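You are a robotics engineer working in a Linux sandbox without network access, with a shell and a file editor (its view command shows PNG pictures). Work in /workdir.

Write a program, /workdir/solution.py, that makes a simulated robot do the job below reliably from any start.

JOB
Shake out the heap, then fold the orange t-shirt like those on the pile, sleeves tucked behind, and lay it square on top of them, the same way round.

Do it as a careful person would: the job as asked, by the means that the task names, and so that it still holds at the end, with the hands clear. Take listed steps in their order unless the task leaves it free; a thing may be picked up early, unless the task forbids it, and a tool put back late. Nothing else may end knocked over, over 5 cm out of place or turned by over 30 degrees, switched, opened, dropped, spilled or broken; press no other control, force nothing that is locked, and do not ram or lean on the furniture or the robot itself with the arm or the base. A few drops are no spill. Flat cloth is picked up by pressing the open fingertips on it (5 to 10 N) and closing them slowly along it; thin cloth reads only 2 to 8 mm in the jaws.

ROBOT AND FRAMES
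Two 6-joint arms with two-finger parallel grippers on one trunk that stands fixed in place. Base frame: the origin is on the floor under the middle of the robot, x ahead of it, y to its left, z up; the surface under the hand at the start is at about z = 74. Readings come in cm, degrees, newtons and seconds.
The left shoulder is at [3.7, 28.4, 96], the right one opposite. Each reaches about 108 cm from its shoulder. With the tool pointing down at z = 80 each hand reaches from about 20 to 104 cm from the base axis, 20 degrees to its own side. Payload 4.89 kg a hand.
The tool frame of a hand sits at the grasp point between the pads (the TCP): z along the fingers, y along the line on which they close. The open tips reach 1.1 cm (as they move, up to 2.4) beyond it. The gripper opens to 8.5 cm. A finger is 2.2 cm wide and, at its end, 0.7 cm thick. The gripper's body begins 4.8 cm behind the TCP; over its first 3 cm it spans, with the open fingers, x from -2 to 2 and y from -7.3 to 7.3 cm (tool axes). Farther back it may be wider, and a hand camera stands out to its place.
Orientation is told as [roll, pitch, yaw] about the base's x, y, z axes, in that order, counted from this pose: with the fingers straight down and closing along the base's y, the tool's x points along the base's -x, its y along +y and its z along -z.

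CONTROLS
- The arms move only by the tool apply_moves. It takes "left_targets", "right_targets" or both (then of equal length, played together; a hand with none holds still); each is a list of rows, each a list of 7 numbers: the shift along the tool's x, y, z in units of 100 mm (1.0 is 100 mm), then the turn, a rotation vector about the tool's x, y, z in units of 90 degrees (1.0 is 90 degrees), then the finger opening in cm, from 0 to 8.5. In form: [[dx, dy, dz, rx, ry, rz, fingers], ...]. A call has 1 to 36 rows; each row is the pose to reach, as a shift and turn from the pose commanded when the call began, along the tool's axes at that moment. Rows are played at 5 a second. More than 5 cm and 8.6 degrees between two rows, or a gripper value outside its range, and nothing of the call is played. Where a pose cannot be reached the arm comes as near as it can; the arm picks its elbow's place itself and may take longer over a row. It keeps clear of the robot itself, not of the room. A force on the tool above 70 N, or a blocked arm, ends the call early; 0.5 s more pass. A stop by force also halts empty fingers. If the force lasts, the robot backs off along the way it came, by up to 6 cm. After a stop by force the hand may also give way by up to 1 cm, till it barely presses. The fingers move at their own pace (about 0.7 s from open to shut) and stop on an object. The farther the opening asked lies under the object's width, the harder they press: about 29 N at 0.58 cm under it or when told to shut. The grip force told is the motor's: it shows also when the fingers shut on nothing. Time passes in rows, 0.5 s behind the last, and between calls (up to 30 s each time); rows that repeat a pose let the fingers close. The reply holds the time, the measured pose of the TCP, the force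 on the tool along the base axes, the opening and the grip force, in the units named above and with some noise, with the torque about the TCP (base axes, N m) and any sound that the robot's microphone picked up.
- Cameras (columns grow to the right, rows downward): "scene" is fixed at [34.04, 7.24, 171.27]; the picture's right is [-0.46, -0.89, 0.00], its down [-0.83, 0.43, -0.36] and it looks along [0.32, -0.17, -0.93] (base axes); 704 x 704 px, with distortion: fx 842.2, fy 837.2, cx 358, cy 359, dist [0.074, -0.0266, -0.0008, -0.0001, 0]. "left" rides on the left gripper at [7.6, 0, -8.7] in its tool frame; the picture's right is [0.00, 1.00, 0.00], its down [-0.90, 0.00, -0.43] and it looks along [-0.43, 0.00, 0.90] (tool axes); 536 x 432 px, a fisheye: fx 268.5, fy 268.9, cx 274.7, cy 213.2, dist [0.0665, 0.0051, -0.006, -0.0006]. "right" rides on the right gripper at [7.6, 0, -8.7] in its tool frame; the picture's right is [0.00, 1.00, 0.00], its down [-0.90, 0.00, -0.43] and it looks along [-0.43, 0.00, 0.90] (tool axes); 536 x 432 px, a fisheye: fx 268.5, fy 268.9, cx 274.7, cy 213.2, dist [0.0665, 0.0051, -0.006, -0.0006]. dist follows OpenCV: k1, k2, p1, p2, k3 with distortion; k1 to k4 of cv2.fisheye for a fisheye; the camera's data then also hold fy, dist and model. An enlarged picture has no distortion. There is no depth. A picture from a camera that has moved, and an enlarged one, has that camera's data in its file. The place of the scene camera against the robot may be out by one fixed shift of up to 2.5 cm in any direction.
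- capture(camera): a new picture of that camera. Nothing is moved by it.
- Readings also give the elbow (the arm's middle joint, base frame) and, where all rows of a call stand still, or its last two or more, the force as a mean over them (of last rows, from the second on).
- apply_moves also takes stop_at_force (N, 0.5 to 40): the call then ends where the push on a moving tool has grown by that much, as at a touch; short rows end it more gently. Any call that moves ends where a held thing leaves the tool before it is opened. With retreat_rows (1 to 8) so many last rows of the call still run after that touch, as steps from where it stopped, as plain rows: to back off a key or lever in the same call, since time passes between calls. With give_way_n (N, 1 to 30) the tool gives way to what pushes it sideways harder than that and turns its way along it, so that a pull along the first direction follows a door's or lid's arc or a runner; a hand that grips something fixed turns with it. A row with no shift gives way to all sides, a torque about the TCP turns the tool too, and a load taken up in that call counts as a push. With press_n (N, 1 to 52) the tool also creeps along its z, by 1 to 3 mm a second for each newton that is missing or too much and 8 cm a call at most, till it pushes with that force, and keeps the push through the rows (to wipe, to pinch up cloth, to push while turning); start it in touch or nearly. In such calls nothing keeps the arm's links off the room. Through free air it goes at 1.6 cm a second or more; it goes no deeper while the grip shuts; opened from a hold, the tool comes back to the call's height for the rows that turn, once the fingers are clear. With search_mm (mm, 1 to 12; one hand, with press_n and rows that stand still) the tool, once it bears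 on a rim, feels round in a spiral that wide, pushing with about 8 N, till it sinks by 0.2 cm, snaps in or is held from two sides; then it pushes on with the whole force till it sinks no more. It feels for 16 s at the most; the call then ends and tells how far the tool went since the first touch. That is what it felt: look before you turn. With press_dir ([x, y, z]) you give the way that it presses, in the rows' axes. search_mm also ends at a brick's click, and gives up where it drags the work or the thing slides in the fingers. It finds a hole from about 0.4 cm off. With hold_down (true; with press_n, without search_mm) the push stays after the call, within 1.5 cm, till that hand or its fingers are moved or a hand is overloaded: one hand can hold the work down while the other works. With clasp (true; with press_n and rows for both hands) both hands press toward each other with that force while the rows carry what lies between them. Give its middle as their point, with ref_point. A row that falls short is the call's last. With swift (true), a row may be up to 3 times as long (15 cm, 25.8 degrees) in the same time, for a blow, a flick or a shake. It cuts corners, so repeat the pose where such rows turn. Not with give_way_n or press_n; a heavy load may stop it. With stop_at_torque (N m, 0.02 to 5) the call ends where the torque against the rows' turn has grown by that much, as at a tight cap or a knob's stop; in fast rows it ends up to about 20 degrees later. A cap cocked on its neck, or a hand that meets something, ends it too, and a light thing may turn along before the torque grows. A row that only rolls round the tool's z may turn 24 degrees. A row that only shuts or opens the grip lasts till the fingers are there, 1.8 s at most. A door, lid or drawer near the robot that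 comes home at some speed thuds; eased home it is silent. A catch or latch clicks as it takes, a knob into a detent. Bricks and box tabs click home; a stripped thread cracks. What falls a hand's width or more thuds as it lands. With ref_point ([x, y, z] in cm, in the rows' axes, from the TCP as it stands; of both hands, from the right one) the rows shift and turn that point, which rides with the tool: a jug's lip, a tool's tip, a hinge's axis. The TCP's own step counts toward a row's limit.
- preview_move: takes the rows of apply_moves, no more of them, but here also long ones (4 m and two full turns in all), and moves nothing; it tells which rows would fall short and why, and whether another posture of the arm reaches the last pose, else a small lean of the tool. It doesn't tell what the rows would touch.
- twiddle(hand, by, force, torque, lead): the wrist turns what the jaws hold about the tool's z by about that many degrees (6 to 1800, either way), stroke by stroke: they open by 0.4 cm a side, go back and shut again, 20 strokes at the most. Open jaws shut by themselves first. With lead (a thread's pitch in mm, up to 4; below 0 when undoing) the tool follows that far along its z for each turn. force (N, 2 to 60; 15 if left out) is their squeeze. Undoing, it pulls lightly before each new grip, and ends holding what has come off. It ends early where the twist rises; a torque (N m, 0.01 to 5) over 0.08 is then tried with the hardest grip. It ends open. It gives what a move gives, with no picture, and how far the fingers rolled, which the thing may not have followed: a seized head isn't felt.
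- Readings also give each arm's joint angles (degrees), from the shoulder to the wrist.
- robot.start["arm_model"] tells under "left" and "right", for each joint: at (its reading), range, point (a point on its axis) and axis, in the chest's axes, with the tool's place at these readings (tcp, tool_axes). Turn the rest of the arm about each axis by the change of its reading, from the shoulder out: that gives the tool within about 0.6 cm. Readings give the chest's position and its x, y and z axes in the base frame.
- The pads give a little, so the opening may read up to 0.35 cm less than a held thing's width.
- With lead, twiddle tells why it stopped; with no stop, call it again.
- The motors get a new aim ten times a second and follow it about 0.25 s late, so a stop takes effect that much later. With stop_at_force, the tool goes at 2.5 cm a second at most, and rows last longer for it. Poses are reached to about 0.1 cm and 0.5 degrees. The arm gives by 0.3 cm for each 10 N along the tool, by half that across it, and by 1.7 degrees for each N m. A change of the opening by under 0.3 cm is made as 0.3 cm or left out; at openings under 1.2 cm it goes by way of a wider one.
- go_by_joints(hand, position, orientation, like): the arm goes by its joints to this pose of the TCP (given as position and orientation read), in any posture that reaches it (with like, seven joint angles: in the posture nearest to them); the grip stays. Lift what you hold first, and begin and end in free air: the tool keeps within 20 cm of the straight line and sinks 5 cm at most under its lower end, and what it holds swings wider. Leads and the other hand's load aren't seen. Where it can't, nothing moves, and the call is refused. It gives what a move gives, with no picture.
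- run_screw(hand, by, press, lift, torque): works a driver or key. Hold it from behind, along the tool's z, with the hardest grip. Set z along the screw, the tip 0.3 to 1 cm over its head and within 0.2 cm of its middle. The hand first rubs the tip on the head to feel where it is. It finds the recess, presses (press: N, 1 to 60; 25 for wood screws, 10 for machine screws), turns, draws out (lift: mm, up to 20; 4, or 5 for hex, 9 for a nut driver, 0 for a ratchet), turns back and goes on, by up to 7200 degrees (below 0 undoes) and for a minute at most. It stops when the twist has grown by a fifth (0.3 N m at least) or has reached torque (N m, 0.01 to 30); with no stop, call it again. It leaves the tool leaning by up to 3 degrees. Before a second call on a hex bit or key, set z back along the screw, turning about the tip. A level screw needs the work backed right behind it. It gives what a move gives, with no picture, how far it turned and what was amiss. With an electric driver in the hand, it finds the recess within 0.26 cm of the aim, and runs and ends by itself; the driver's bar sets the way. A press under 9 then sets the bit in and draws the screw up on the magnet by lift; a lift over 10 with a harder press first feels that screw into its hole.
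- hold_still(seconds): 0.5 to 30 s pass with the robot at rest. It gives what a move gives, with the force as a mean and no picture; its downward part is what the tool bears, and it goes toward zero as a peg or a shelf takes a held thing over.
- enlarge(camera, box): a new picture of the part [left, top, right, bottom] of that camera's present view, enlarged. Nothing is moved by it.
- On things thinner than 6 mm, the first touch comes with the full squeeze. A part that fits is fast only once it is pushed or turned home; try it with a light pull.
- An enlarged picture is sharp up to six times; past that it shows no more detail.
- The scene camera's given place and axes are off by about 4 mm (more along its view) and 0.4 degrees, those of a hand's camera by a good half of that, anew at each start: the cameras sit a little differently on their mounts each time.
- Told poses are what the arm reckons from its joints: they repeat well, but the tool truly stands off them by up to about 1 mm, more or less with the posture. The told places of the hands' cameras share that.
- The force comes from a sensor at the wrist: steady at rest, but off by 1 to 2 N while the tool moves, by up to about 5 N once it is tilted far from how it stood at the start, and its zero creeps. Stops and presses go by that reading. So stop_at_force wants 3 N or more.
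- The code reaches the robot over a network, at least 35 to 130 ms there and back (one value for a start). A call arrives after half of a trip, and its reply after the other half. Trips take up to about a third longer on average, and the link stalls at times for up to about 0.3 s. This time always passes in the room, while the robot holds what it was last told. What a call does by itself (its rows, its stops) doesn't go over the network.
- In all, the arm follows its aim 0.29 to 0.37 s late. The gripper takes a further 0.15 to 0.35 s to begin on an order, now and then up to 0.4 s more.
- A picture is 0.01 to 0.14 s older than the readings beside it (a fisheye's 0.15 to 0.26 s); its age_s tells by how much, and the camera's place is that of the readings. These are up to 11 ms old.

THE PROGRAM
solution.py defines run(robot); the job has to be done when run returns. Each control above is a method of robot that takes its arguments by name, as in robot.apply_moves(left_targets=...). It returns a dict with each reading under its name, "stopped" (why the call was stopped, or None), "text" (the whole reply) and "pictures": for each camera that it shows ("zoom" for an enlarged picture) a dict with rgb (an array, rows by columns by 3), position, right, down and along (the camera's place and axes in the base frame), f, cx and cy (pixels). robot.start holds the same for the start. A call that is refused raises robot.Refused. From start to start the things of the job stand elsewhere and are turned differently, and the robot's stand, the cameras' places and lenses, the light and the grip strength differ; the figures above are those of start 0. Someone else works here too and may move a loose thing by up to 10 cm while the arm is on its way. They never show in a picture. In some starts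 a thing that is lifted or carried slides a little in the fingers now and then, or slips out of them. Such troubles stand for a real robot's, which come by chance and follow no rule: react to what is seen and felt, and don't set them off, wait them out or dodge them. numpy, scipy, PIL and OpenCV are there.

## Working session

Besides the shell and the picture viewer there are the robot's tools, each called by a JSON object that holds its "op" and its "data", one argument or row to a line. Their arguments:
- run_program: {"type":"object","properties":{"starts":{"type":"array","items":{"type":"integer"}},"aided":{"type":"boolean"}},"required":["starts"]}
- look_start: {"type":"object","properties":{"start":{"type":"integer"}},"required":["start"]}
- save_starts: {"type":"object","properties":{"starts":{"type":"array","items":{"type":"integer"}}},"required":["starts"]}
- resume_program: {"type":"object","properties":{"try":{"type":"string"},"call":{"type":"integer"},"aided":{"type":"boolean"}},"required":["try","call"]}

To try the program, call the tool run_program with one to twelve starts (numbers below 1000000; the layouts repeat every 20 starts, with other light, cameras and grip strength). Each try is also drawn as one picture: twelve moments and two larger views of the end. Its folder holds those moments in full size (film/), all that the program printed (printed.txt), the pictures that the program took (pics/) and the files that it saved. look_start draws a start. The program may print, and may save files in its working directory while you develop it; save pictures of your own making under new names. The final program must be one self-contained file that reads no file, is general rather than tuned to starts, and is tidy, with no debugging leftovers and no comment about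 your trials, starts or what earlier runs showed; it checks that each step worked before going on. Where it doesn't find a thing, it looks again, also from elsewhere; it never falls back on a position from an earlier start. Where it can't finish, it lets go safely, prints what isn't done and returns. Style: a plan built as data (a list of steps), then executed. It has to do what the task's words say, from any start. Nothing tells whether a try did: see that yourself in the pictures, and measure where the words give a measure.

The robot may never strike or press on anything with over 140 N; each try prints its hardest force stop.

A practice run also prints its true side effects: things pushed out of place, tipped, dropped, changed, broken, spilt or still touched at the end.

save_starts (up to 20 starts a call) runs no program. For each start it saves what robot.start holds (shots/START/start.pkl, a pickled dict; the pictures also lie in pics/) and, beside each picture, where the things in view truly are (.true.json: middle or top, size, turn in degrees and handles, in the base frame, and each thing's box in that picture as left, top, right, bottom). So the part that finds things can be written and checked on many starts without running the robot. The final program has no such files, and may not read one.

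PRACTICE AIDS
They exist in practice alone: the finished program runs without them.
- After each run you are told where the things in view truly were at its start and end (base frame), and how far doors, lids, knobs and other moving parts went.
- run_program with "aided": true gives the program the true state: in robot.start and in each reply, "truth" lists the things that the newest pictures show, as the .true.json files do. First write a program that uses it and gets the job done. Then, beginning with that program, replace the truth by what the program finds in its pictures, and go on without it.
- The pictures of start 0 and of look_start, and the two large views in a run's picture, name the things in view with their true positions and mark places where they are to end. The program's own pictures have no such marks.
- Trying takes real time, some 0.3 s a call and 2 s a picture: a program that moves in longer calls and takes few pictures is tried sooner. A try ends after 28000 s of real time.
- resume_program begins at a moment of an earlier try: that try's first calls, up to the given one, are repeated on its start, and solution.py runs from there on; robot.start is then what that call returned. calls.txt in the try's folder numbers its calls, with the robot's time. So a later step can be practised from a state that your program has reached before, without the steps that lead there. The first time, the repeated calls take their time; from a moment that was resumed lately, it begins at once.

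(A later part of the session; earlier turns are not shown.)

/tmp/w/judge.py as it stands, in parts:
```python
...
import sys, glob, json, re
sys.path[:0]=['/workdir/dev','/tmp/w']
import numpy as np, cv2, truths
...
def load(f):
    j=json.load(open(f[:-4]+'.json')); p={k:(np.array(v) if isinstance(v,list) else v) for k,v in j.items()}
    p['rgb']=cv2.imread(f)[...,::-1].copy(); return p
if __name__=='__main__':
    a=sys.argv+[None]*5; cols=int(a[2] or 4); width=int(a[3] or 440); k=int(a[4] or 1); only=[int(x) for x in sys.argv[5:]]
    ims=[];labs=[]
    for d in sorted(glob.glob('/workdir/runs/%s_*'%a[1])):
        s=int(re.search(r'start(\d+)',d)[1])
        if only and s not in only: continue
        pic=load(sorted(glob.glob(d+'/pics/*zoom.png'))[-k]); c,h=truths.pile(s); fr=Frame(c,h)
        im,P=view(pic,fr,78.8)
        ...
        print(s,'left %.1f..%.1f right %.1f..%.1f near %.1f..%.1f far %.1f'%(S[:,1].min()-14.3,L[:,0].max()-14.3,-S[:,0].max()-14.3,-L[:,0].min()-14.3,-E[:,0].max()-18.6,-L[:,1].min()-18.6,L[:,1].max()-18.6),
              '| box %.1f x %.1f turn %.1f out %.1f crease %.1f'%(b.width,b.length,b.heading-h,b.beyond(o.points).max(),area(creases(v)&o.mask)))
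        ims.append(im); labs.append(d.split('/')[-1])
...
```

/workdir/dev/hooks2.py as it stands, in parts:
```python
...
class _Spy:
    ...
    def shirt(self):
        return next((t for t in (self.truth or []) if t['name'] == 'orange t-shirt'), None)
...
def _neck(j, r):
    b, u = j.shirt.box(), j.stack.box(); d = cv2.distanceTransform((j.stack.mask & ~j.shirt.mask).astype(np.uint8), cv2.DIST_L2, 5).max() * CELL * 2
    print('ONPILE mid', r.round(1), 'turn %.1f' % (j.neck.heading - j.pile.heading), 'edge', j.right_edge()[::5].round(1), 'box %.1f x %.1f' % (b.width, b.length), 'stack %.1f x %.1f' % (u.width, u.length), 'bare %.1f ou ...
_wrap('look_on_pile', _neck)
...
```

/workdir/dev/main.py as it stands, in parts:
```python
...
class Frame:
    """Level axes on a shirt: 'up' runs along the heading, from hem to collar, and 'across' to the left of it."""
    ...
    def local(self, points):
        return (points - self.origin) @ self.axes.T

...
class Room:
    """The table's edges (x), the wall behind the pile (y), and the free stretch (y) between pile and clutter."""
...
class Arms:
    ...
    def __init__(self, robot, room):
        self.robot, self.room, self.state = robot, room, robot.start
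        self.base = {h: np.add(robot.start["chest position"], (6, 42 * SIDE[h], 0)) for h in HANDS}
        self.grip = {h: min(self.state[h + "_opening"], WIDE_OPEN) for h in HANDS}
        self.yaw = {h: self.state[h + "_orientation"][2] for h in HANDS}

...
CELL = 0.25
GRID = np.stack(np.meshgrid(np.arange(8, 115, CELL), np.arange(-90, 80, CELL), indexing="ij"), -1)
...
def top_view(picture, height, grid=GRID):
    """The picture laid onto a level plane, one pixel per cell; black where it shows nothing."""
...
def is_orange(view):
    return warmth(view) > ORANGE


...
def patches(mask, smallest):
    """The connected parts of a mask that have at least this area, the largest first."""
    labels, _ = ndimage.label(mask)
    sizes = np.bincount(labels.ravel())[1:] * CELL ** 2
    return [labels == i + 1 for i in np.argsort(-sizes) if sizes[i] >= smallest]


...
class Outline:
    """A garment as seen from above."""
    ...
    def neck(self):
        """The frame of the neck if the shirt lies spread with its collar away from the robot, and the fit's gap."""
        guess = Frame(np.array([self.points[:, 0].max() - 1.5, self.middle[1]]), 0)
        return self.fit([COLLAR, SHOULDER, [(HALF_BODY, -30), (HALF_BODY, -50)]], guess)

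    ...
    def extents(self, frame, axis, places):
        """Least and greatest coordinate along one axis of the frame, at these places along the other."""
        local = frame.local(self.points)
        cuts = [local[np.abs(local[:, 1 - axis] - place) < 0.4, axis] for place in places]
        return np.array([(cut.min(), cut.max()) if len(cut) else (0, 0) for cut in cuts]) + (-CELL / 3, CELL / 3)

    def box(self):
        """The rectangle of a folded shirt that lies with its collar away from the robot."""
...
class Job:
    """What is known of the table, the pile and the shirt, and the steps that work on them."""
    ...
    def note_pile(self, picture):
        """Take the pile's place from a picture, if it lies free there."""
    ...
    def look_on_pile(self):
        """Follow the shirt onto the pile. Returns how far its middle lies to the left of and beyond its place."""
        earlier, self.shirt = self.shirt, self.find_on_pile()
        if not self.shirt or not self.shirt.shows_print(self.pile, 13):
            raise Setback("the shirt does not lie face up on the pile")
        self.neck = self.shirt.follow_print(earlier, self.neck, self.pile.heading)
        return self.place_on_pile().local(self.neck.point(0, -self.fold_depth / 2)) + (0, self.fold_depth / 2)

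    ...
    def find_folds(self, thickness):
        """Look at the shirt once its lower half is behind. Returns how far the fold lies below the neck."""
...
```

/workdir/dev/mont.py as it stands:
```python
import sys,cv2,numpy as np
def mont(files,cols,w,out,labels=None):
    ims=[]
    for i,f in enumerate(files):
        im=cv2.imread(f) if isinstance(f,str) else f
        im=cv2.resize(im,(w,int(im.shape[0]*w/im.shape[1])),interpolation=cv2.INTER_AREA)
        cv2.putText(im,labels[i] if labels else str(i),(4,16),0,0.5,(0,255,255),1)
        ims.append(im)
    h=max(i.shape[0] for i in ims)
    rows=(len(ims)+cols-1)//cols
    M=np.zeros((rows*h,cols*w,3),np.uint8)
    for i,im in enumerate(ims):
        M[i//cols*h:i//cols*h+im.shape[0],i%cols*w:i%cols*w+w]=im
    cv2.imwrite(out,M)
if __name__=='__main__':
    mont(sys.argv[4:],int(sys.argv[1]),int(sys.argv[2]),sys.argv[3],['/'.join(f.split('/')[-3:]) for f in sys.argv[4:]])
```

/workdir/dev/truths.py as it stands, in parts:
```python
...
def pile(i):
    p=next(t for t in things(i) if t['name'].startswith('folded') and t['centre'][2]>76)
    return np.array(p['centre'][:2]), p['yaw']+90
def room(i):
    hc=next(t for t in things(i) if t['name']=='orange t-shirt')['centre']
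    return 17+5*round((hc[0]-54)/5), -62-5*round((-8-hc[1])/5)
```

View /tmp/w/a.png

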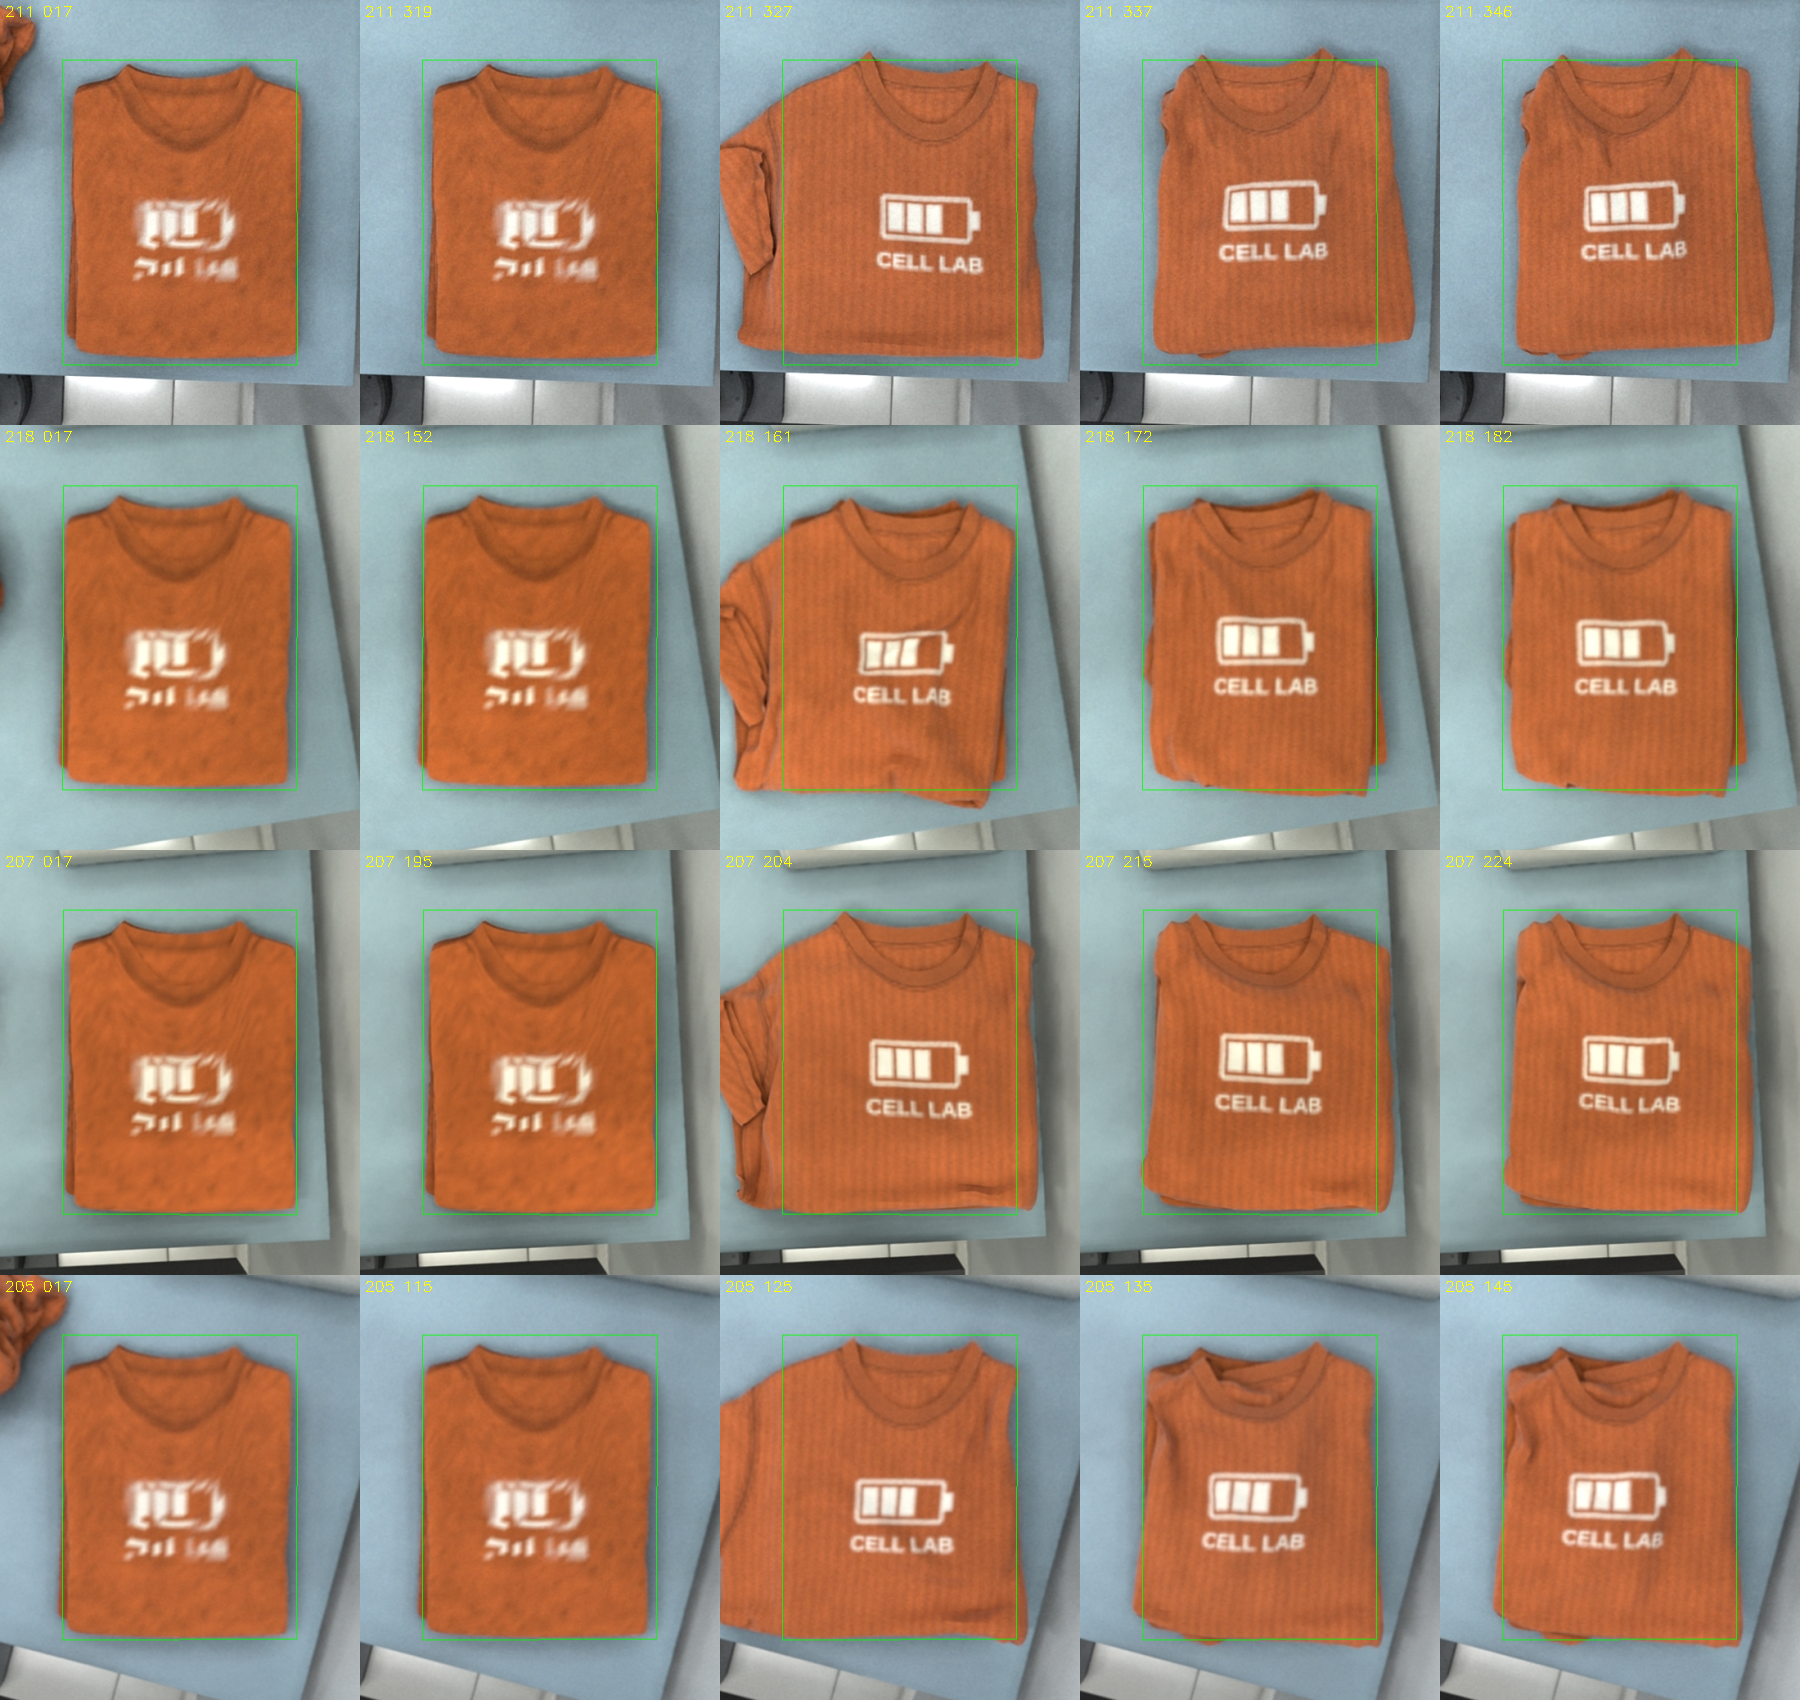

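View /workdir/runs/044_start218/film.png

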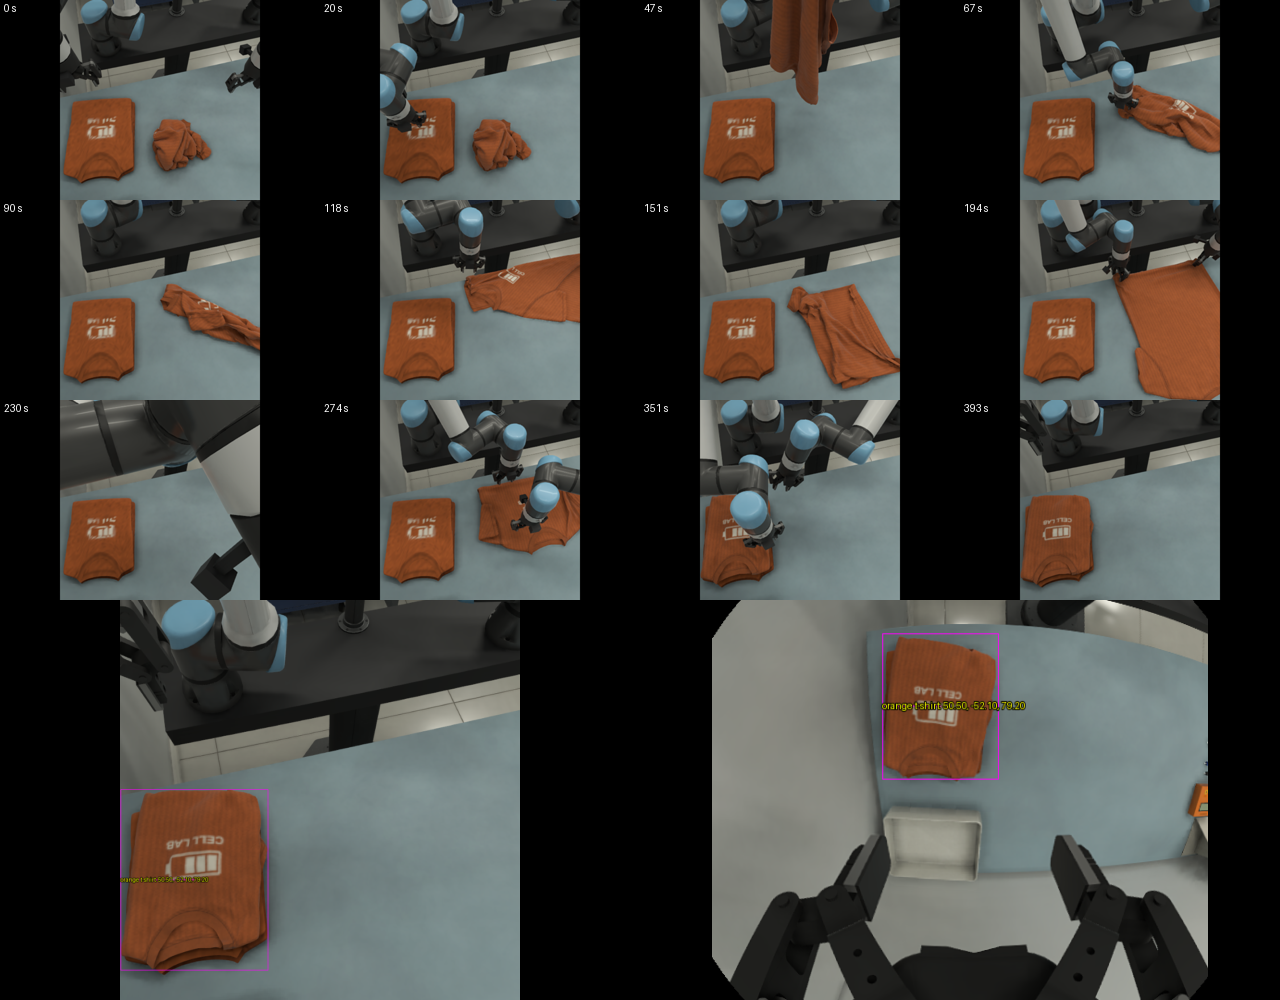

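```bash
cd /workdir; cat > /tmp/w/off.py <<'E'
"""offline replay of the program's last looks from saved pictures"""
import sys, pickle; sys.path[:0]=['/workdir/dev','/tmp/w']
from judge import *
def is_pile_view(p): return p['position'][1] < -20
def replay(d, upto=None):
    """yields (job, file) for every look on the pile"""
    s=int(re.search(r'start(\d+)',d)[1]); fs=sorted(glob.glob(d+'/pics/*zoom.png')); ps=[load(f) for f in fs]
    for i in range(2,len(ps)-1):
        if not(is_pile_view(ps[i]) and not is_pile_view(ps[i-1]) and is_pile_view(ps[i+1])): continue
        j=Job.__new__(Job); j.room=Room(pile_top=77.9); j.pile=None; j.last_round=True; j.flaws=[]; j.setbacks=0
        if not j.note_pile(ps[i]): continue
        j.pile_picture=ps[i]; j.width,j.length=1.02*j.pile.width,1.02*j.pile.length
        v=top_view(ps[i-1],74.8); m=patches(is_orange(v)&(GRID[...,1]>j.room.right)&(GRID[...,1]<j.room.right+80),100)[0]
        j.shirt=Outline(m,v); j.look=lambda t:None; j.neck=Frame(np.array([70,np.median(j.shirt.lettering[:,1])]),0)
        j.fold_depth=j.find_folds(1.6); j.table=(j.shirt,j.neck,ps[i-1])
        for k in range(i+1,len(ps)):
            if not is_pile_view(ps[k]): break
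            j.view_pile=lambda:ps[k]; j.k=k-i
            try: j.offset=j.look_on_pile()
            except Setback: break
            yield j,fs[k]
if __name__=='__main__':
  for d in sorted(glob.glob('/workdir/runs/%s_*'%sys.argv[1])):
    print(d[-12:])
    for j,f in replay(d):
        b,u=j.shirt.box(),j.stack.box(); bare=cv2.distanceTransform((j.stack.mask&~j.shirt.mask).astype(np.uint8),cv2.DIST_L2,5).max()*CELL*2
        fr=Frame(j.pile.middle,j.pile.heading+1.2); L=fr.local(j.shirt.points); S=fr.local(j.stack.points)
        if j.k==1:
            t,n,_=j.table; print('   table depth %.1f'%j.fold_depth,'edge',(-t.extents(n,0,np.arange(3-j.fold_depth,-5,5))[:,0]).round(1),'fold',(-t.extents(n,1,[18,12,6,0,-6,-12])[:,0]).round(1),'head %.1f'%n.heading)
        print('  ',f[-12:-9],'mid',j.offset.round(1),'turn %.1f'%(j.neck.heading-j.pile.heading),'box %.1f x %.1f'%(b.width,b.length),'stack %.1f x %.1f'%(u.width,u.length),'bare %.1f'%bare,
              'L/R/N/F',np.round([L[:,0].max()-j.width/2,-L[:,0].min()-j.width/2,-L[:,1].min()-j.length/2,L[:,1].max()-j.length/2],1),'span',(np.ptp(S,axis=0)-(j.width,j.length)).round(1))
E
timeout 570 python3 /tmp/w/off.py 044 2>&1 | cut -c1-200; for s in 211 218 205; do tail -24 runs/044_start$s/calls.txt | awk '{printf "%s:%s:%s ", $1,$2,substr($4,1,3)}'; echo; done
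```

```text
044_start200
   table depth 34.5 edge [13.7 14.5 14.5 14.2 14.  13.7] fold [34.4 34.4 34.6 34.6 34.4 34.9] head -0.0
   138 mid [-0.7 -0.4] turn 0.5 box 36.0 x 36.0 stack 36.0 x 36.0 bare 0.5 L/R/N/F [ 7.   1.1  0.1 -0.2] span [ 8.1 -0.1]
   149 mid [-0.1 -0.3] turn 1.2 box 27.7 x 35.9 stack 27.8 x 36.1 bare 1.0 L/R/N/F [-0.5  0.5  0.2 -0.3] span [0.1 0.1]
   159 mid [-0.3 -0.1] turn 1.8 box 27.9 x 35.8 stack 27.8 x 35.7 bare 1.0 L/R/N/F [-0.3  0.4  0.1 -0.1] span [0.1 0.2]
044_start204
   table depth 36.0 edge [14.9 14.7 14.8 14.6 14.6 14.6] fold [35.7 35.5 35.5 35.8 36.2 36. ] head 0.5
   124 mid [ 1.4 -0.2] turn 1.1 box 34.5 x 36.7 stack 34.5 x 36.8 bare 1.0 L/R/N/F [ 7.  -0.4  0.4  0.5] span [6.6 1. ]
   134 mid [-0.1 -0.4] turn 1.0 box 35.2 x 36.4 stack 35.2 x 36.5 bare 1.0 L/R/N/F [7.1 0.6 0.6 0.3] span [7.6 0.9]
   144 mid [0.2 0.1] turn -2.8 box 26.1 x 35.6 stack 27.5 x 35.8 bare 2.1 L/R/N/F [-0.3  0.1  0.4 -0.2] span [-0.1  0.4]
   154 mid [0.6 0. ] turn -3.0 box 26.6 x 35.8 stack 27.5 x 36.0 bare 2.1 L/R/N/F [-0.4  0.3  0.4  0.1] span [0.1 0.7]
   166 mid [ 0.6 -0.1] turn -3.1 box 26.6 x 35.9 stack 27.5 x 36.1 bare 2.1 L/R/N/F [-0.5  0.3  0.4  0.1] span [0.1 0.7]
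   table depth 35.3 edge [15.7 15.5 15.6 15.7 15.5 15.6] fold [34.7 35.3 35.3 35.4 35.3 34.6] head 0.8
   292 mid [ 2.2 -0.2] turn 1.4 box 34.0 x 36.1 stack 34.3 x 36.4 bare 1.4 L/R/N/F [ 7.  -0.8 -0.2  0. ] span [ 6.5 -0.2]
   300 mid [-0.7 -0.5] turn 1.3 box 35.8 x 35.5 stack 35.8 x 35.6 bare 1.5 L/R/N/F [ 6.9  0.9 -0.4 -0.5] span [ 7.9 -0.7]
   310 mid [-0.1 -0.4] turn -0.5 box 28.3 x 36.0 stack 28.3 x 36.1 bare 1.4 L/R/N/F [-0.1  0.5  0.7 -0.6] span [0.5 0.1]
   319 mid [-0.2 -0.1] turn -0.8 box 28.3 x 36.4 stack 28.3 x 36.4 bare 1.4 L/R/N/F [-0.1  0.7  0.7 -0.3] span [0.7 0.5]
044_start205
   table depth 35.2 edge [14.5 14.3 14.4 14.2 14.  13.8] fold [35.2 35.3 35.1 35.1 35.2 35.5] head 0.5
   125 mid [-0.9 -0.4] turn -1.9 box 36.0 x 36.3 stack 36.0 x 36.4 bare 0.5 L/R/N/F [ 7.   1.8  0.1 -0. ] span [8.8 0.3]
   135 mid [-0.1  0.1] turn -2.6 box 28.1 x 36.4 stack 28.2 x 36.5 bare 1.5 L/R/N/F [ 0.6  1.3  0.5 -0.3] span [1.9 0.4]
   145 mid [-0.1  0.3] turn -2.7 box 28.2 x 36.4 stack 28.2 x 36.6 bare 2.0 L/R/N/F [ 0.6  1.2  0.6 -0.3] span [1.8 0.5]
044_start206
   table depth 35.5 edge [15.1 14.9 14.8 14.6 14.7 14.5] fold [35.  35.4 35.5 35.6 35.7 35.1] head 1.0
   191 mid [-1.4 -0.3] turn -2.0 box 36.0 x 36.8 stack 36.0 x 37.1 bare 1.0 L/R/N/F [6.8 1.3 1.4 0.6] span [8.2 2.2]
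   205 mid [-0.2  0.2] turn -2.4 box 27.8 x 36.6 stack 27.8 x 36.8 bare 0.5 L/R/N/F [-0.4  0.8  1.2  0.1] span [0.4 1.6]
   214 mid [-0.2  0.1] turn -2.0 box 28.0 x 36.7 stack 28.0 x 36.9 bare 0.5 L/R/N/F [-0.4  1.1  1.2  0.2] span [0.7 1.6]
044_start207
   table depth 35.2 edge [15.7 15.9 15.7 15.7 15.4 15.4] fold [34.9 35.2 35.2 35.2 35.2 35. ] head 0.1
   204 mid [-1.2 -0.2] turn 0.3 box 36.9 x 36.5 stack 36.9 x 36.7 bare 0.5 L/R/N/F [ 6.7  2.2 -0.4  0.2] span [9.  0.1]
   215 mid [-0.1  0.4] turn -0.6 box 29.0 x 36.0 stack 29.0 x 36.2 bare 0.5 L/R/N/F [ 0.5  1.7 -0.6 -0.1] span [ 2.2 -0.4]
   224 mid [-0.2  0.3] turn 0.2 box 29.3 x 36.2 stack 29.3 x 36.2 bare 0.5 L/R/N/F [ 0.2  1.6 -0.6  0.1] span [ 1.8 -0.4]
044_start209
   table depth 34.6 edge [13.4 13.9 14.1 14.3 14.2 14.2] fold [34.1 34.5 34.4 34.6 34.3 34.5] head -0.5
   152 mid [-1.3 -1.4] turn 0.6 box 35.2 x 35.0 stack 35.2 x 35.3 bare 0.5 L/R/N/F [ 6.9  0.7 -0.2 -1. ] span [ 7.5 -1. ]
   163 mid [-0.  -0.7] turn 0.1 box 27.5 x 35.1 stack 27.4 x 35.0 bare 1.4 L/R/N/F [ 0.4 -0.1 -0.1 -0.8] span [ 0.3 -0.9]
   172 mid [-0.2 -0.5] turn 0.7 box 27.7 x 35.0 stack 27.7 x 35.0 bare 1.6 L/R/N/F [ 0.4  0.2 -0.4 -0.8] span [ 0.5 -0.9]
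044_start211
   table depth 35.5 edge [15.6 15.6 15.2 14.9 14.9 14.3] fold [35.5 35.6 35.6 35.3 35.4 35.4] head -0.6
   327 mid [-1.9 -0.1] turn -0.9 box 36.6 x 37.0 stack 36.6 x 37.2 bare 1.0 L/R/N/F [ 6.7  2.6 -0.5  0.7] span [9.3 0.5]
   337 mid [-0.   1.3] turn 2.5 box 29.8 x 36.2 stack 29.8 x 36.4 bare 0.5 L/R/N/F [-0.6  4.  -0.3  1.4] span [3.4 1.3]
   346 mid [0.  1.3] turn 3.4 box 29.8 x 36.3 stack 29.8 x 36.6 bare 0.7 L/R/N/F [-1.   3.8 -0.1  1.4] span [2.7 1.6]
044_start212
   table depth 35.9 edge [13.2 13.7 13.6 13.7 13.9 14.1] fold [35.3 35.7 35.9 36.  35.9 35.8] head -1.0
   192 mid [-0.9 -0.6] turn -0.9 box 34.5 x 36.7 stack 34.5 x 37.0 bare 1.5 L/R/N/F [7.  0.2 0.7 0.3] span [7.3 1.2]
   202 mid [0. 0.] turn -3.1 box 27.0 x 36.9 stack 27.1 x 36.8 bare 2.0 L/R/N/F [ 0.2 -0.1  1.1  0.1] span [0.3 1.4]
   212 mid [-0.1 -0.1] turn -2.7 box 27.2 x 37.1 stack 27.2 x 37.0 bare 1.1 L/R/N/F [0.1 0.2 1.1 0.2] span [0.3 1.5]
044_start213
   table depth 35.3 edge [14.6 14.9 15.2 14.9 15.  14.5] fold [34.8 35.  35.1 35.3 35.3 35.4] head 0.2
   138 mid [-1.4 -0.3] turn 0.6 box 35.8 x 35.9 stack 35.9 x 35.9 bare 1.5 L/R/N/F [ 6.7  1.9 -0.2 -0.1] span [ 8.6 -0.1]
   152 mid [-0.   0.9] turn -2.4 box 27.7 x 36.0 stack 27.7 x 36.8 bare 2.0 L/R/N/F [ 0.5  0.  -0.3  0.7] span [0.5 0.4]
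   162 mid [0.1 0.7] turn -1.7 box 27.7 x 36.2 stack 27.7 x 36.7 bare 2.0 L/R/N/F [ 0.5  0.  -0.3  0.7] span [0.5 0.4]
044_start216
   table depth 35.1 edge [13.1 13.3 13.4 13.5 13.7 14.1] fold [34.8 34.9 35.  35.2 35.  35.2] head -1.2
   164 mid [ 1.1 -0. ] turn -1.1 box 33.0 x 36.3 stack 34.3 x 36.5 bare 1.8 L/R/N/F [ 7.  -1.5 -0.7  0.5] span [6.4 0. ]
   173 mid [-0.2 -0.1] turn 0.7 box 33.8 x 36.1 stack 34.3 x 36.5 bare 1.0 L/R/N/F [ 7.  -0.8 -0.7  0.3] span [ 6.4 -0.2]
   187 mid [ 0.5 -0.1] turn -0.2 box 26.1 x 36.1 stack 27.1 x 36.1 bare 1.4 L/R/N/F [ 0.9 -0.9 -0.7  0.1] span [ 0.3 -0.5]
   197 mid [0.6 0.1] turn -0.4 box 26.5 x 35.9 stack 27.1 x 36.1 bare 1.0 L/R/N/F [ 0.7 -0.9 -0.7  0.1] span [ 0.3 -0.5]
044_start218
   table depth 35.0 edge [13.8 13.4 13.3 13.3 13.2 13.1] fold [34.9 35.  35.1 35.  35.2 34.5] head -1.1
   161 mid [-0.7 -1.7] turn -1.2 box 34.6 x 35.8 stack 34.6 x 35.7 bare 1.4 L/R/N/F [ 6.8  0.2  2.1 -1.1] span [7. 1.]
   172 mid [-0.7 -0.3] turn -1.2 box 27.3 x 37.0 stack 28.0 x 37.2 bare 2.0 L/R/N/F [-0.6  0.8  0.7  0.1] span [1.1 1. ]
   182 mid [-0.8 -0.4] turn -0.7 box 27.5 x 37.0 stack 28.1 x 36.9 bare 1.8 L/R/N/F [-0.6  0.9  0.7  0.1] span [1.1 0.8]
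044_start219
   table depth 35.8 edge [14.4 14.8 14.7 14.6 14.7 14.6] fold [35.4 35.7 35.9 35.8 35.9 35.2] head -1.2
   139 mid [6.3 0. ] turn -0.1 box 28.7 x 35.7 stack 34.2 x 36.1 bare 6.0 L/R/N/F [ 7.  -5.4 -0.6  0.1] span [ 6.5 -0.3]
   148 mid [-0.7  0.3] turn -0.3 box 34.7 x 35.9 stack 34.7 x 35.9 bare 0.5 L/R/N/F [ 6.9  0.1 -0.7  0.4] span [ 7.1 -0.3]
   158 mid [0.4 0.3] turn -1.4 box 27.4 x 35.9 stack 27.4 x 36.2 bare 0.5 L/R/N/F [ 0.8 -0.4 -0.5  0.2] span [ 0.4 -0.1]
   168 mid [0.6 0.3] turn -2.3 box 27.7 x 36.2 stack 27.7 x 36.4 bare 0.5 L/R/N/F [ 0.7 -0.4 -0.3  0.2] span [0.3 0.1]
275:700.0:app 276:703.0:app 277:708.6:app 278:712.6:app 279:717.1:app 280:717.2:cap 281:717.3:enl 282:722.5:app 283:726.6:app 284:729.7:app 285:734.6:app 286:740.4:app 287:742.7:app 288:746.9:app 289:746.9:cap 290:747.0:enl 291:755.3:app 292:763.2:app 293:771.2:app 294:779.1:app 295:781.4:app 296:785.0:app 297:785.0:cap 298:785.1:enl 
123:311.0:app 124:313.9:app 125:319.4:app 126:322.4:app 127:326.9:app 128:327.0:cap 129:327.1:enl 130:331.4:app 131:335.5:app 132:339.1:app 133:343.4:app 134:348.7:app 135:350.8:app 136:354.9:app 137:354.9:cap 138:355.0:enl 139:363.1:app 140:371.0:app 141:378.9:app 142:386.8:app 143:389.1:app 144:392.6:app 145:392.6:cap 146:392.7:enl 
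91:221.7:app 92:224.5:app 93:230.1:app 94:234.0:app 95:239.3:app 96:239.4:cap 97:239.5:enl 98:243.8:app 99:247.8:app 100:250.0:app 101:254.4:app 102:259.8:app 103:261.8:app 104:266.1:app 105:266.1:cap 106:266.4:enl 107:274.5:app 108:282.3:app 109:290.2:app 110:298.1:app 111:300.3:app 112:303.8:app 113:303.9:cap 114:303.9:enl 
```

```bash
cd /workdir; for d in runs/040_* runs/041_*; do echo "== ${d#runs/}"; sed -n '/STEP tuck the left/,/STEP see/p' $d/printed.txt | grep -E "press_n|stop_at_force" | sed 's/real [0-9]* //; s/{.*}//; s/ t [0-9.]* / /' | cut -c1-190; done; for d in runs/044_*; do echo -n "${d#runs/} "; tail -17 $d/calls.txt | head -7 | awk '{if(p)printf "%.1f ", $2-p; p=$2}'; echo; done
```

```text
== 040_start120
   #200 rows 8 +4.0 L [34.6, -36.3, 80.7] [0, 0, 2] o0.29 F[2.2, 0.9, 8.9] R [58.3, -36.9, 80.7] [0, 0, 26] o0.68 F[-3.6, 0.7, 12.4]  
== 040_start124
   #112 rows 8 +3.4 L [37.7, -43.1, 80.8] [1, -4, -110] o0.72 F[-1.3, 1.2, 8.0] R [60.4, -46.5, 80.7] [0, 0, 19] o0.72 F[-2.2, 2.4, 8.9]  
== 040_start125
   #122 rows 8 +3.0 L [31.5, -38.2, 80.7] [0, -8, -92] o0.49 F[-1.5, -0.1, 5.3] R [54.4, -34.5, 80.7] [0, 0, 38] o1.25 F[-2.9, 1.4, 13.2]  
== 040_start126
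   #182 rows 8 +3.0 L [32.7, -34.5, 80.8] [0, 0, -3] o0.24 F[2.5, 1.0, 5.3] R [55.2, -37.2, 80.7] [0, 0, 21] o0.56 F[-4.0, 1.0, 13.6]  
== 040_start127
   #146 rows 8 +3.3 L [26.4, -37.9, 80.9] [-2, -18, -109] o0.03 F[-2.5, 2.4, 8.6] R [50.1, -41.5, 80.7] [0, 0, 20] o1.28 F[-1.1, 1.8, 11.2]  
   #158 rows 8 +3.7 R [30.5, -32.5, 76.9] [0, 24, -43] o0.51 F[-1.7, 0.3, 15.1]  
   #169 rows 8 +2.3 R [52.9, -6.8, 76.8] [0, 0, -24] o0.38 F[-0.9, 2.0, 6.9]  
   #180 rows 8 +3.2 L [74.2, 30.8, 76.8] [0, 0, -46] o0.48 F[-1.0, 0.0, 9.2] R [32.4, -21.7, 76.7] [0, 0, -51] o0.32 F[-0.1, 2.1, 6.8]  
   #182 rows 23 +3.2 L [85.4, 44.1, 146.1] [9, -51, -12] o0.45 F[0.7, -3.6, -0.2] R [85.8, -29.8, 145.9] [29, -46, -25] o0.35 F[-0.1, 3.5, 1.9]  stopped in row 12 (right hand): the force on 
   #192 rows 8 +3.1 L [31.8, 42.7, 77.0] [1, 16, 0] o0.64 F[-1.6, -0.9, 10.0] R [73.5, -2.3, 76.6] [0, 0, 65] o0.48 F[-1.5, 0.2, 7.9]  
   #194 rows 23 +3.1 L [85.7, 41.1, 146.0] [41, -35, -57] o0.61 F[0.8, -3.4, -0.4] R [85.2, -27.1, 146.2] [-6, -54, 25] o0.48 F[-0.2, 3.4, 1.7]  stopped in row 11 (right hand): the force on 
   #204 rows 8 +2.9 L [71.9, 29.3, 76.6] [0, 0, -36] o0.48 F[-1.4, -0.6, 6.7] R [76.3, -12.6, 76.6] [0, 0, 48] o0.45 F[-1.5, 1.0, 6.1]  
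   #206 rows 11 +2.1 L [85.4, 22.6, 146.0] [28, -50, -55] o0.48 F[0.9, -3.2, -0.2] R [85.5, -22.7, 146.0] [-28, -50, 55] o0.29 F[-0.5, 3.4, 2.3]  stopped in row 7 (right hand): the force on 
   #216 rows 8 +2.3 L [25.3, 23.9, 76.9] [-1, 24, 20] o0.70 F[0.4, -3.8, 12.1] R [23.7, -19.4, 77.0] [0, 16, 110] o0.38 F[1.5, 0.3, 7.9]  
   #226 rows 8 +3.0 L [32.1, 3.5, 76.8] [0, 0, 59] o0.61 F[2.4, -1.4, 7.8] R [73.1, 9.6, 76.7] [0, 0, 145] o0.64 F[-1.7, -0.9, 7.0]  
   #228 rows 11 +1.9 L [85.8, 22.2, 145.6] [24, -51, -51] o0.51 F[1.0, -3.1, -0.6] R [85.1, -22.1, 145.8] [-33, -49, 62] o0.48 F[-1.1, 3.3, 2.6]  stopped in row 6 (left hand): the force on t
== 040_start129
   #122 rows 8 +3.0 L [26.4, -36.5, 80.9] [2, -21, -106] o0.35 F[-0.8, 1.6, 6.7] R [50.3, -39.2, 80.8] [0, 0, 23] o0.64 F[-2.9, 1.9, 16.8]  
== 040_start131
   #238 rows 8 +3.2 L [30.0, -34.2, 80.7] [-4, 0, 1] o0.41 F[1.0, 4.0, 7.0] R [53.9, -35.4, 80.7] [0, 0, 25] o0.82 F[-2.0, 1.1, 11.1]  
== 040_start132
   #122 rows 8 +2.9 L [33.0, -39.2, 80.7] [-8, 2, -9] o0.32 F[1.2, 3.7, 5.9] R [55.2, -44.7, 80.8] [0, 0, 15] o0.56 F[-3.7, 1.7, 13.9]  
== 040_start134
   #158 rows 8 +2.7 L [26.4, -32.0, 80.8] [-2, -9, -104] o0.29 F[-1.0, 1.1, 7.0] R [51.5, -33.6, 80.7] [0, 0, 24] o0.73 F[-2.8, 5.6, 13.5]  
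== 040_start136
   #142 rows 8 +4.2 L [29.4, -45.9, 80.8] [2, -29, -110] o0.36 F[-1.6, 2.0, 7.7] R [52.2, -50.5, 80.7] [0, 0, 20] o0.68 F[-3.5, 1.5, 12.6]  
== 040_start138
   #124 rows 8 +3.4 L [40.8, -38.8, 80.8] [0, 0, -11] o0.63 F[1.7, 3.2, 7.4] R [64.5, -44.6, 80.7] [0, 0, 14] o1.01 F[-2.4, 2.5, 15.9]  
== 040_start139
   #132 rows 8 +3.7 L [28.5, -49.1, 80.8] [-5, -30, -103] o0.35 F[-2.8, 1.6, 9.1] R [51.8, -51.4, 80.7] [0, 0, 25] o0.73 F[-2.0, 2.0, 16.8]  
== 041_start140
   #111 rows 3 +4.1 L [35.0, -33.4, 80.6] [0, 0, 1] o5.53 F[0.4, 1.1, 1.5] R [57.8, -33.6, 80.2] [0, 0, 25] o7.20 F[0.4, 0.0, 1.0]  
   #112 rows 8 +2.9 L [35.3, -36.0, 80.7] [0, 0, 2] o0.44 F[1.8, 2.4, 7.1] R [59.4, -36.8, 80.7] [0, 0, 26] o0.87 F[-3.2, 2.3, 17.9]  
== 041_start141
   #147 rows 3 +4.1 L [32.5, -31.3, 80.6] [0, 0, -6] o5.47 F[0.8, 0.0, 0.8] R [54.6, -34.7, 80.3] [0, 0, 18] o7.21 F[-0.1, -0.4, -0.2]  
   #148 rows 8 +3.1 L [32.2, -34.1, 80.6] [0, 0, -6] o0.77 F[0.6, 0.0, 7.9] R [55.7, -38.2, 80.7] [0, 0, 17] o2.57 F[-1.7, 0.2, 14.0]  
== 041_start142
   #133 rows 3 +4.1 L [25.6, -31.6, 80.9] [-1, -9, -112] o4.24 F[0.0, -0.6, 0.6] R [49.0, -33.3, 80.3] [0, 0, 17] o7.40 F[-0.2, -0.1, 0.7]  
   #134 rows 8 +3.4 L [27.3, -32.5, 80.8] [0, -9, -112] o0.68 F[-0.1, 0.8, 8.9] R [50.2, -36.7, 80.7] [0, 0, 17] o0.52 F[-2.6, 2.6, 10.2]  
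== 041_start143
   #123 rows 3 +4.1 L [42.4, -27.8, 80.8] [0, 0, 2] o5.47 F[1.0, 1.2, -0.3] R [64.0, -27.9, 80.5] [0, 0, 26] o7.21 F[0.0, -0.1, -0.2]  
   #124 rows 8 +3.2 L [42.5, -30.6, 80.7] [0, 0, 2] o0.27 F[1.7, 1.5, 6.8] R [65.5, -31.0, 80.8] [0, 0, 26] o0.48 F[-4.1, 1.6, 7.5]  
== 041_start147
   #171 rows 3 +4.1 L [25.7, -36.7, 80.9] [2, -16, -109] o4.25 F[-0.3, -0.7, 0.0] R [49.1, -37.7, 80.3] [0, 0, 20] o7.22 F[-0.1, 0.2, 0.8]  
   #172 rows 8 +3.3 L [27.6, -37.4, 80.9] [2, -16, -110] o0.62 F[-2.3, 1.3, 8.3] R [50.3, -40.9, 80.7] [0, 0, 20] o0.70 F[-2.0, 3.6, 11.1]  
== 041_start148
   #197 rows 3 +4.2 L [26.4, -31.6, 80.8] [0, -13, -111] o4.20 F[-0.5, 1.5, 0.9] R [49.5, -33.0, 80.2] [0, 0, 18] o7.28 F[-0.6, 0.1, 0.8]  
   #198 rows 8 +3.5 L [28.3, -32.3, 80.8] [1, -12, -111] o0.44 F[-0.9, 2.4, 6.7] R [50.7, -36.3, 80.7] [0, 0, 18] o1.24 F[-2.7, -0.1, 16.5]  
== 041_start150
   #121 rows 3 +4.0 L [28.5, -28.4, 80.6] [0, 0, 2] o5.45 F[-0.1, 0.5, 0.8] R [51.1, -28.6, 80.2] [0, 0, 26] o7.20 F[-0.1, 1.0, 1.2]  
   #122 rows 8 +3.5 L [28.8, -31.1, 80.8] [0, 0, 2] o0.47 F[0.8, 1.2, 6.1] R [52.7, -31.7, 80.8] [0, 0, 26] o0.55 F[-2.2, 2.0, 11.0]  
== 041_start153
   #150 rows 3 +4.2 L [24.2, -32.8, 80.9] [-1, -13, -104] o4.27 F[-0.3, -0.2, 2.6] R [47.9, -31.6, 80.3] [0, 0, 24] o7.21 F[-0.4, 0.0, 0.7]  
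   #151 rows 8 +2.4 L [26.1, -33.3, 81.0] [-1, -13, -104] o0.24 F[-0.7, 1.6, 6.2] R [49.6, -34.9, 80.7] [0, 0, 25] o1.78 F[-2.8, 0.9, 15.5]  
== 041_start154
   #133 rows 3 +4.1 L [25.8, -31.2, 81.0] [1, -4, -104] o4.16 F[-0.1, 0.2, 1.5] R [49.6, -29.8, 80.3] [0, 0, 24] o7.13 F[0.7, 0.1, 0.3]  
   #134 rows 8 +3.1 L [27.6, -31.8, 80.9] [1, -4, -104] o0.48 F[-2.9, 1.4, 7.3] R [51.1, -33.0, 80.7] [0, 0, 24] o0.56 F[-2.6, 1.6, 10.5]  
== 041_start155
   #311 rows 3 +4.0 L [35.0, -31.6, 80.7] [0, 0, -4] o5.44 F[0.2, 0.3, 0.8] R [57.4, -34.1, 80.2] [0, 0, 20] o7.24 F[-0.2, 0.8, -0.9]  
   #312 rows 8 +2.3 L [35.0, -34.3, 80.8] [0, 0, -4] o0.20 F[3.0, 2.6, 6.7] R [58.5, -37.3, 80.7] [0, 0, 20] o0.40 F[-5.5, 5.8, 7.5]  
   #314 rows 2 +2.7 L [34.9, -32.3, 80.3] [0, 0, -4] o6.84 F[-0.2, -0.1, 1.0]  
   #315 rows 8 +3.5 L [34.9, -34.3, 80.8] [0, 0, -4] o0.52 F[-0.3, 4.5, 12.6]  
== 041_start157
   #133 rows 3 +4.1 L [39.0, -30.0, 80.7] [0, 0, -2] o5.43 F[0.6, 0.6, 0.3] R [60.0, -31.6, 80.3] [0, 0, 22] o7.28 F[-0.1, 0.2, 0.4]  
   #134 rows 8 +3.1 L [39.0, -32.8, 80.8] [0, -1, -2] o0.40 F[2.0, 1.0, 7.5] R [61.5, -34.8, 80.7] [0, 0, 22] o0.64 F[-4.6, 2.1, 14.3]  
   #245 rows 3 +4.1 L [39.6, -30.6, 80.7] [0, 0, -4] o5.43 F[0.7, 0.1, 0.3] R [61.2, -33.1, 80.3] [0, 0, 20] o7.19 F[-0.4, -0.2, 0.5]  
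   #246 rows 8 +2.4 L [39.4, -33.2, 80.8] [0, 0, -4] o0.33 F[2.7, 3.1, 7.3] R [62.4, -36.3, 80.7] [0, 0, 20] o0.59 F[-5.7, 2.6, 10.3]  
== 041_start159
   #119 rows 3 +4.0 L [27.3, -48.2, 80.8] [0, -33, -104] o4.23 F[-1.4, 1.2, 6.1] R [51.1, -47.5, 80.3] [0, 0, 25] o7.28 F[0.6, 0.1, 0.6]  
   #120 rows 8 +3.2 L [29.2, -48.4, 81.0] [0, -33, -104] o0.32 F[-3.2, 1.8, 10.1] R [52.8, -50.6, 80.8] [0, 0, 25] o0.53 F[-0.3, 3.0, 9.4]  
044_start200 4.1 3.2 4.3 5.2 2.1 4.1 
044_start204 4.0 3.8 4.5 5.6 2.0 4.3 
044_start205 4.0 2.2 4.4 5.4 2.0 4.3 
044_start206 2.9 2.4 4.4 5.9 2.2 4.0 
044_start207 4.1 2.4 4.6 5.6 2.2 4.4 
044_start209 4.1 3.4 4.5 5.3 2.2 4.1 
044_start211 4.1 3.1 4.9 5.8 2.3 4.2 
044_start212 4.1 4.1 4.5 5.3 2.2 4.4 
044_start213 2.4 2.3 4.2 5.5 2.1 4.1 
044_start216 2.6 3.1 4.4 5.3 2.2 4.5 
044_start218 4.1 3.6 4.3 5.3 2.1 4.1 
044_start219 4.1 3.1 4.3 5.2 2.2 4.6 
```

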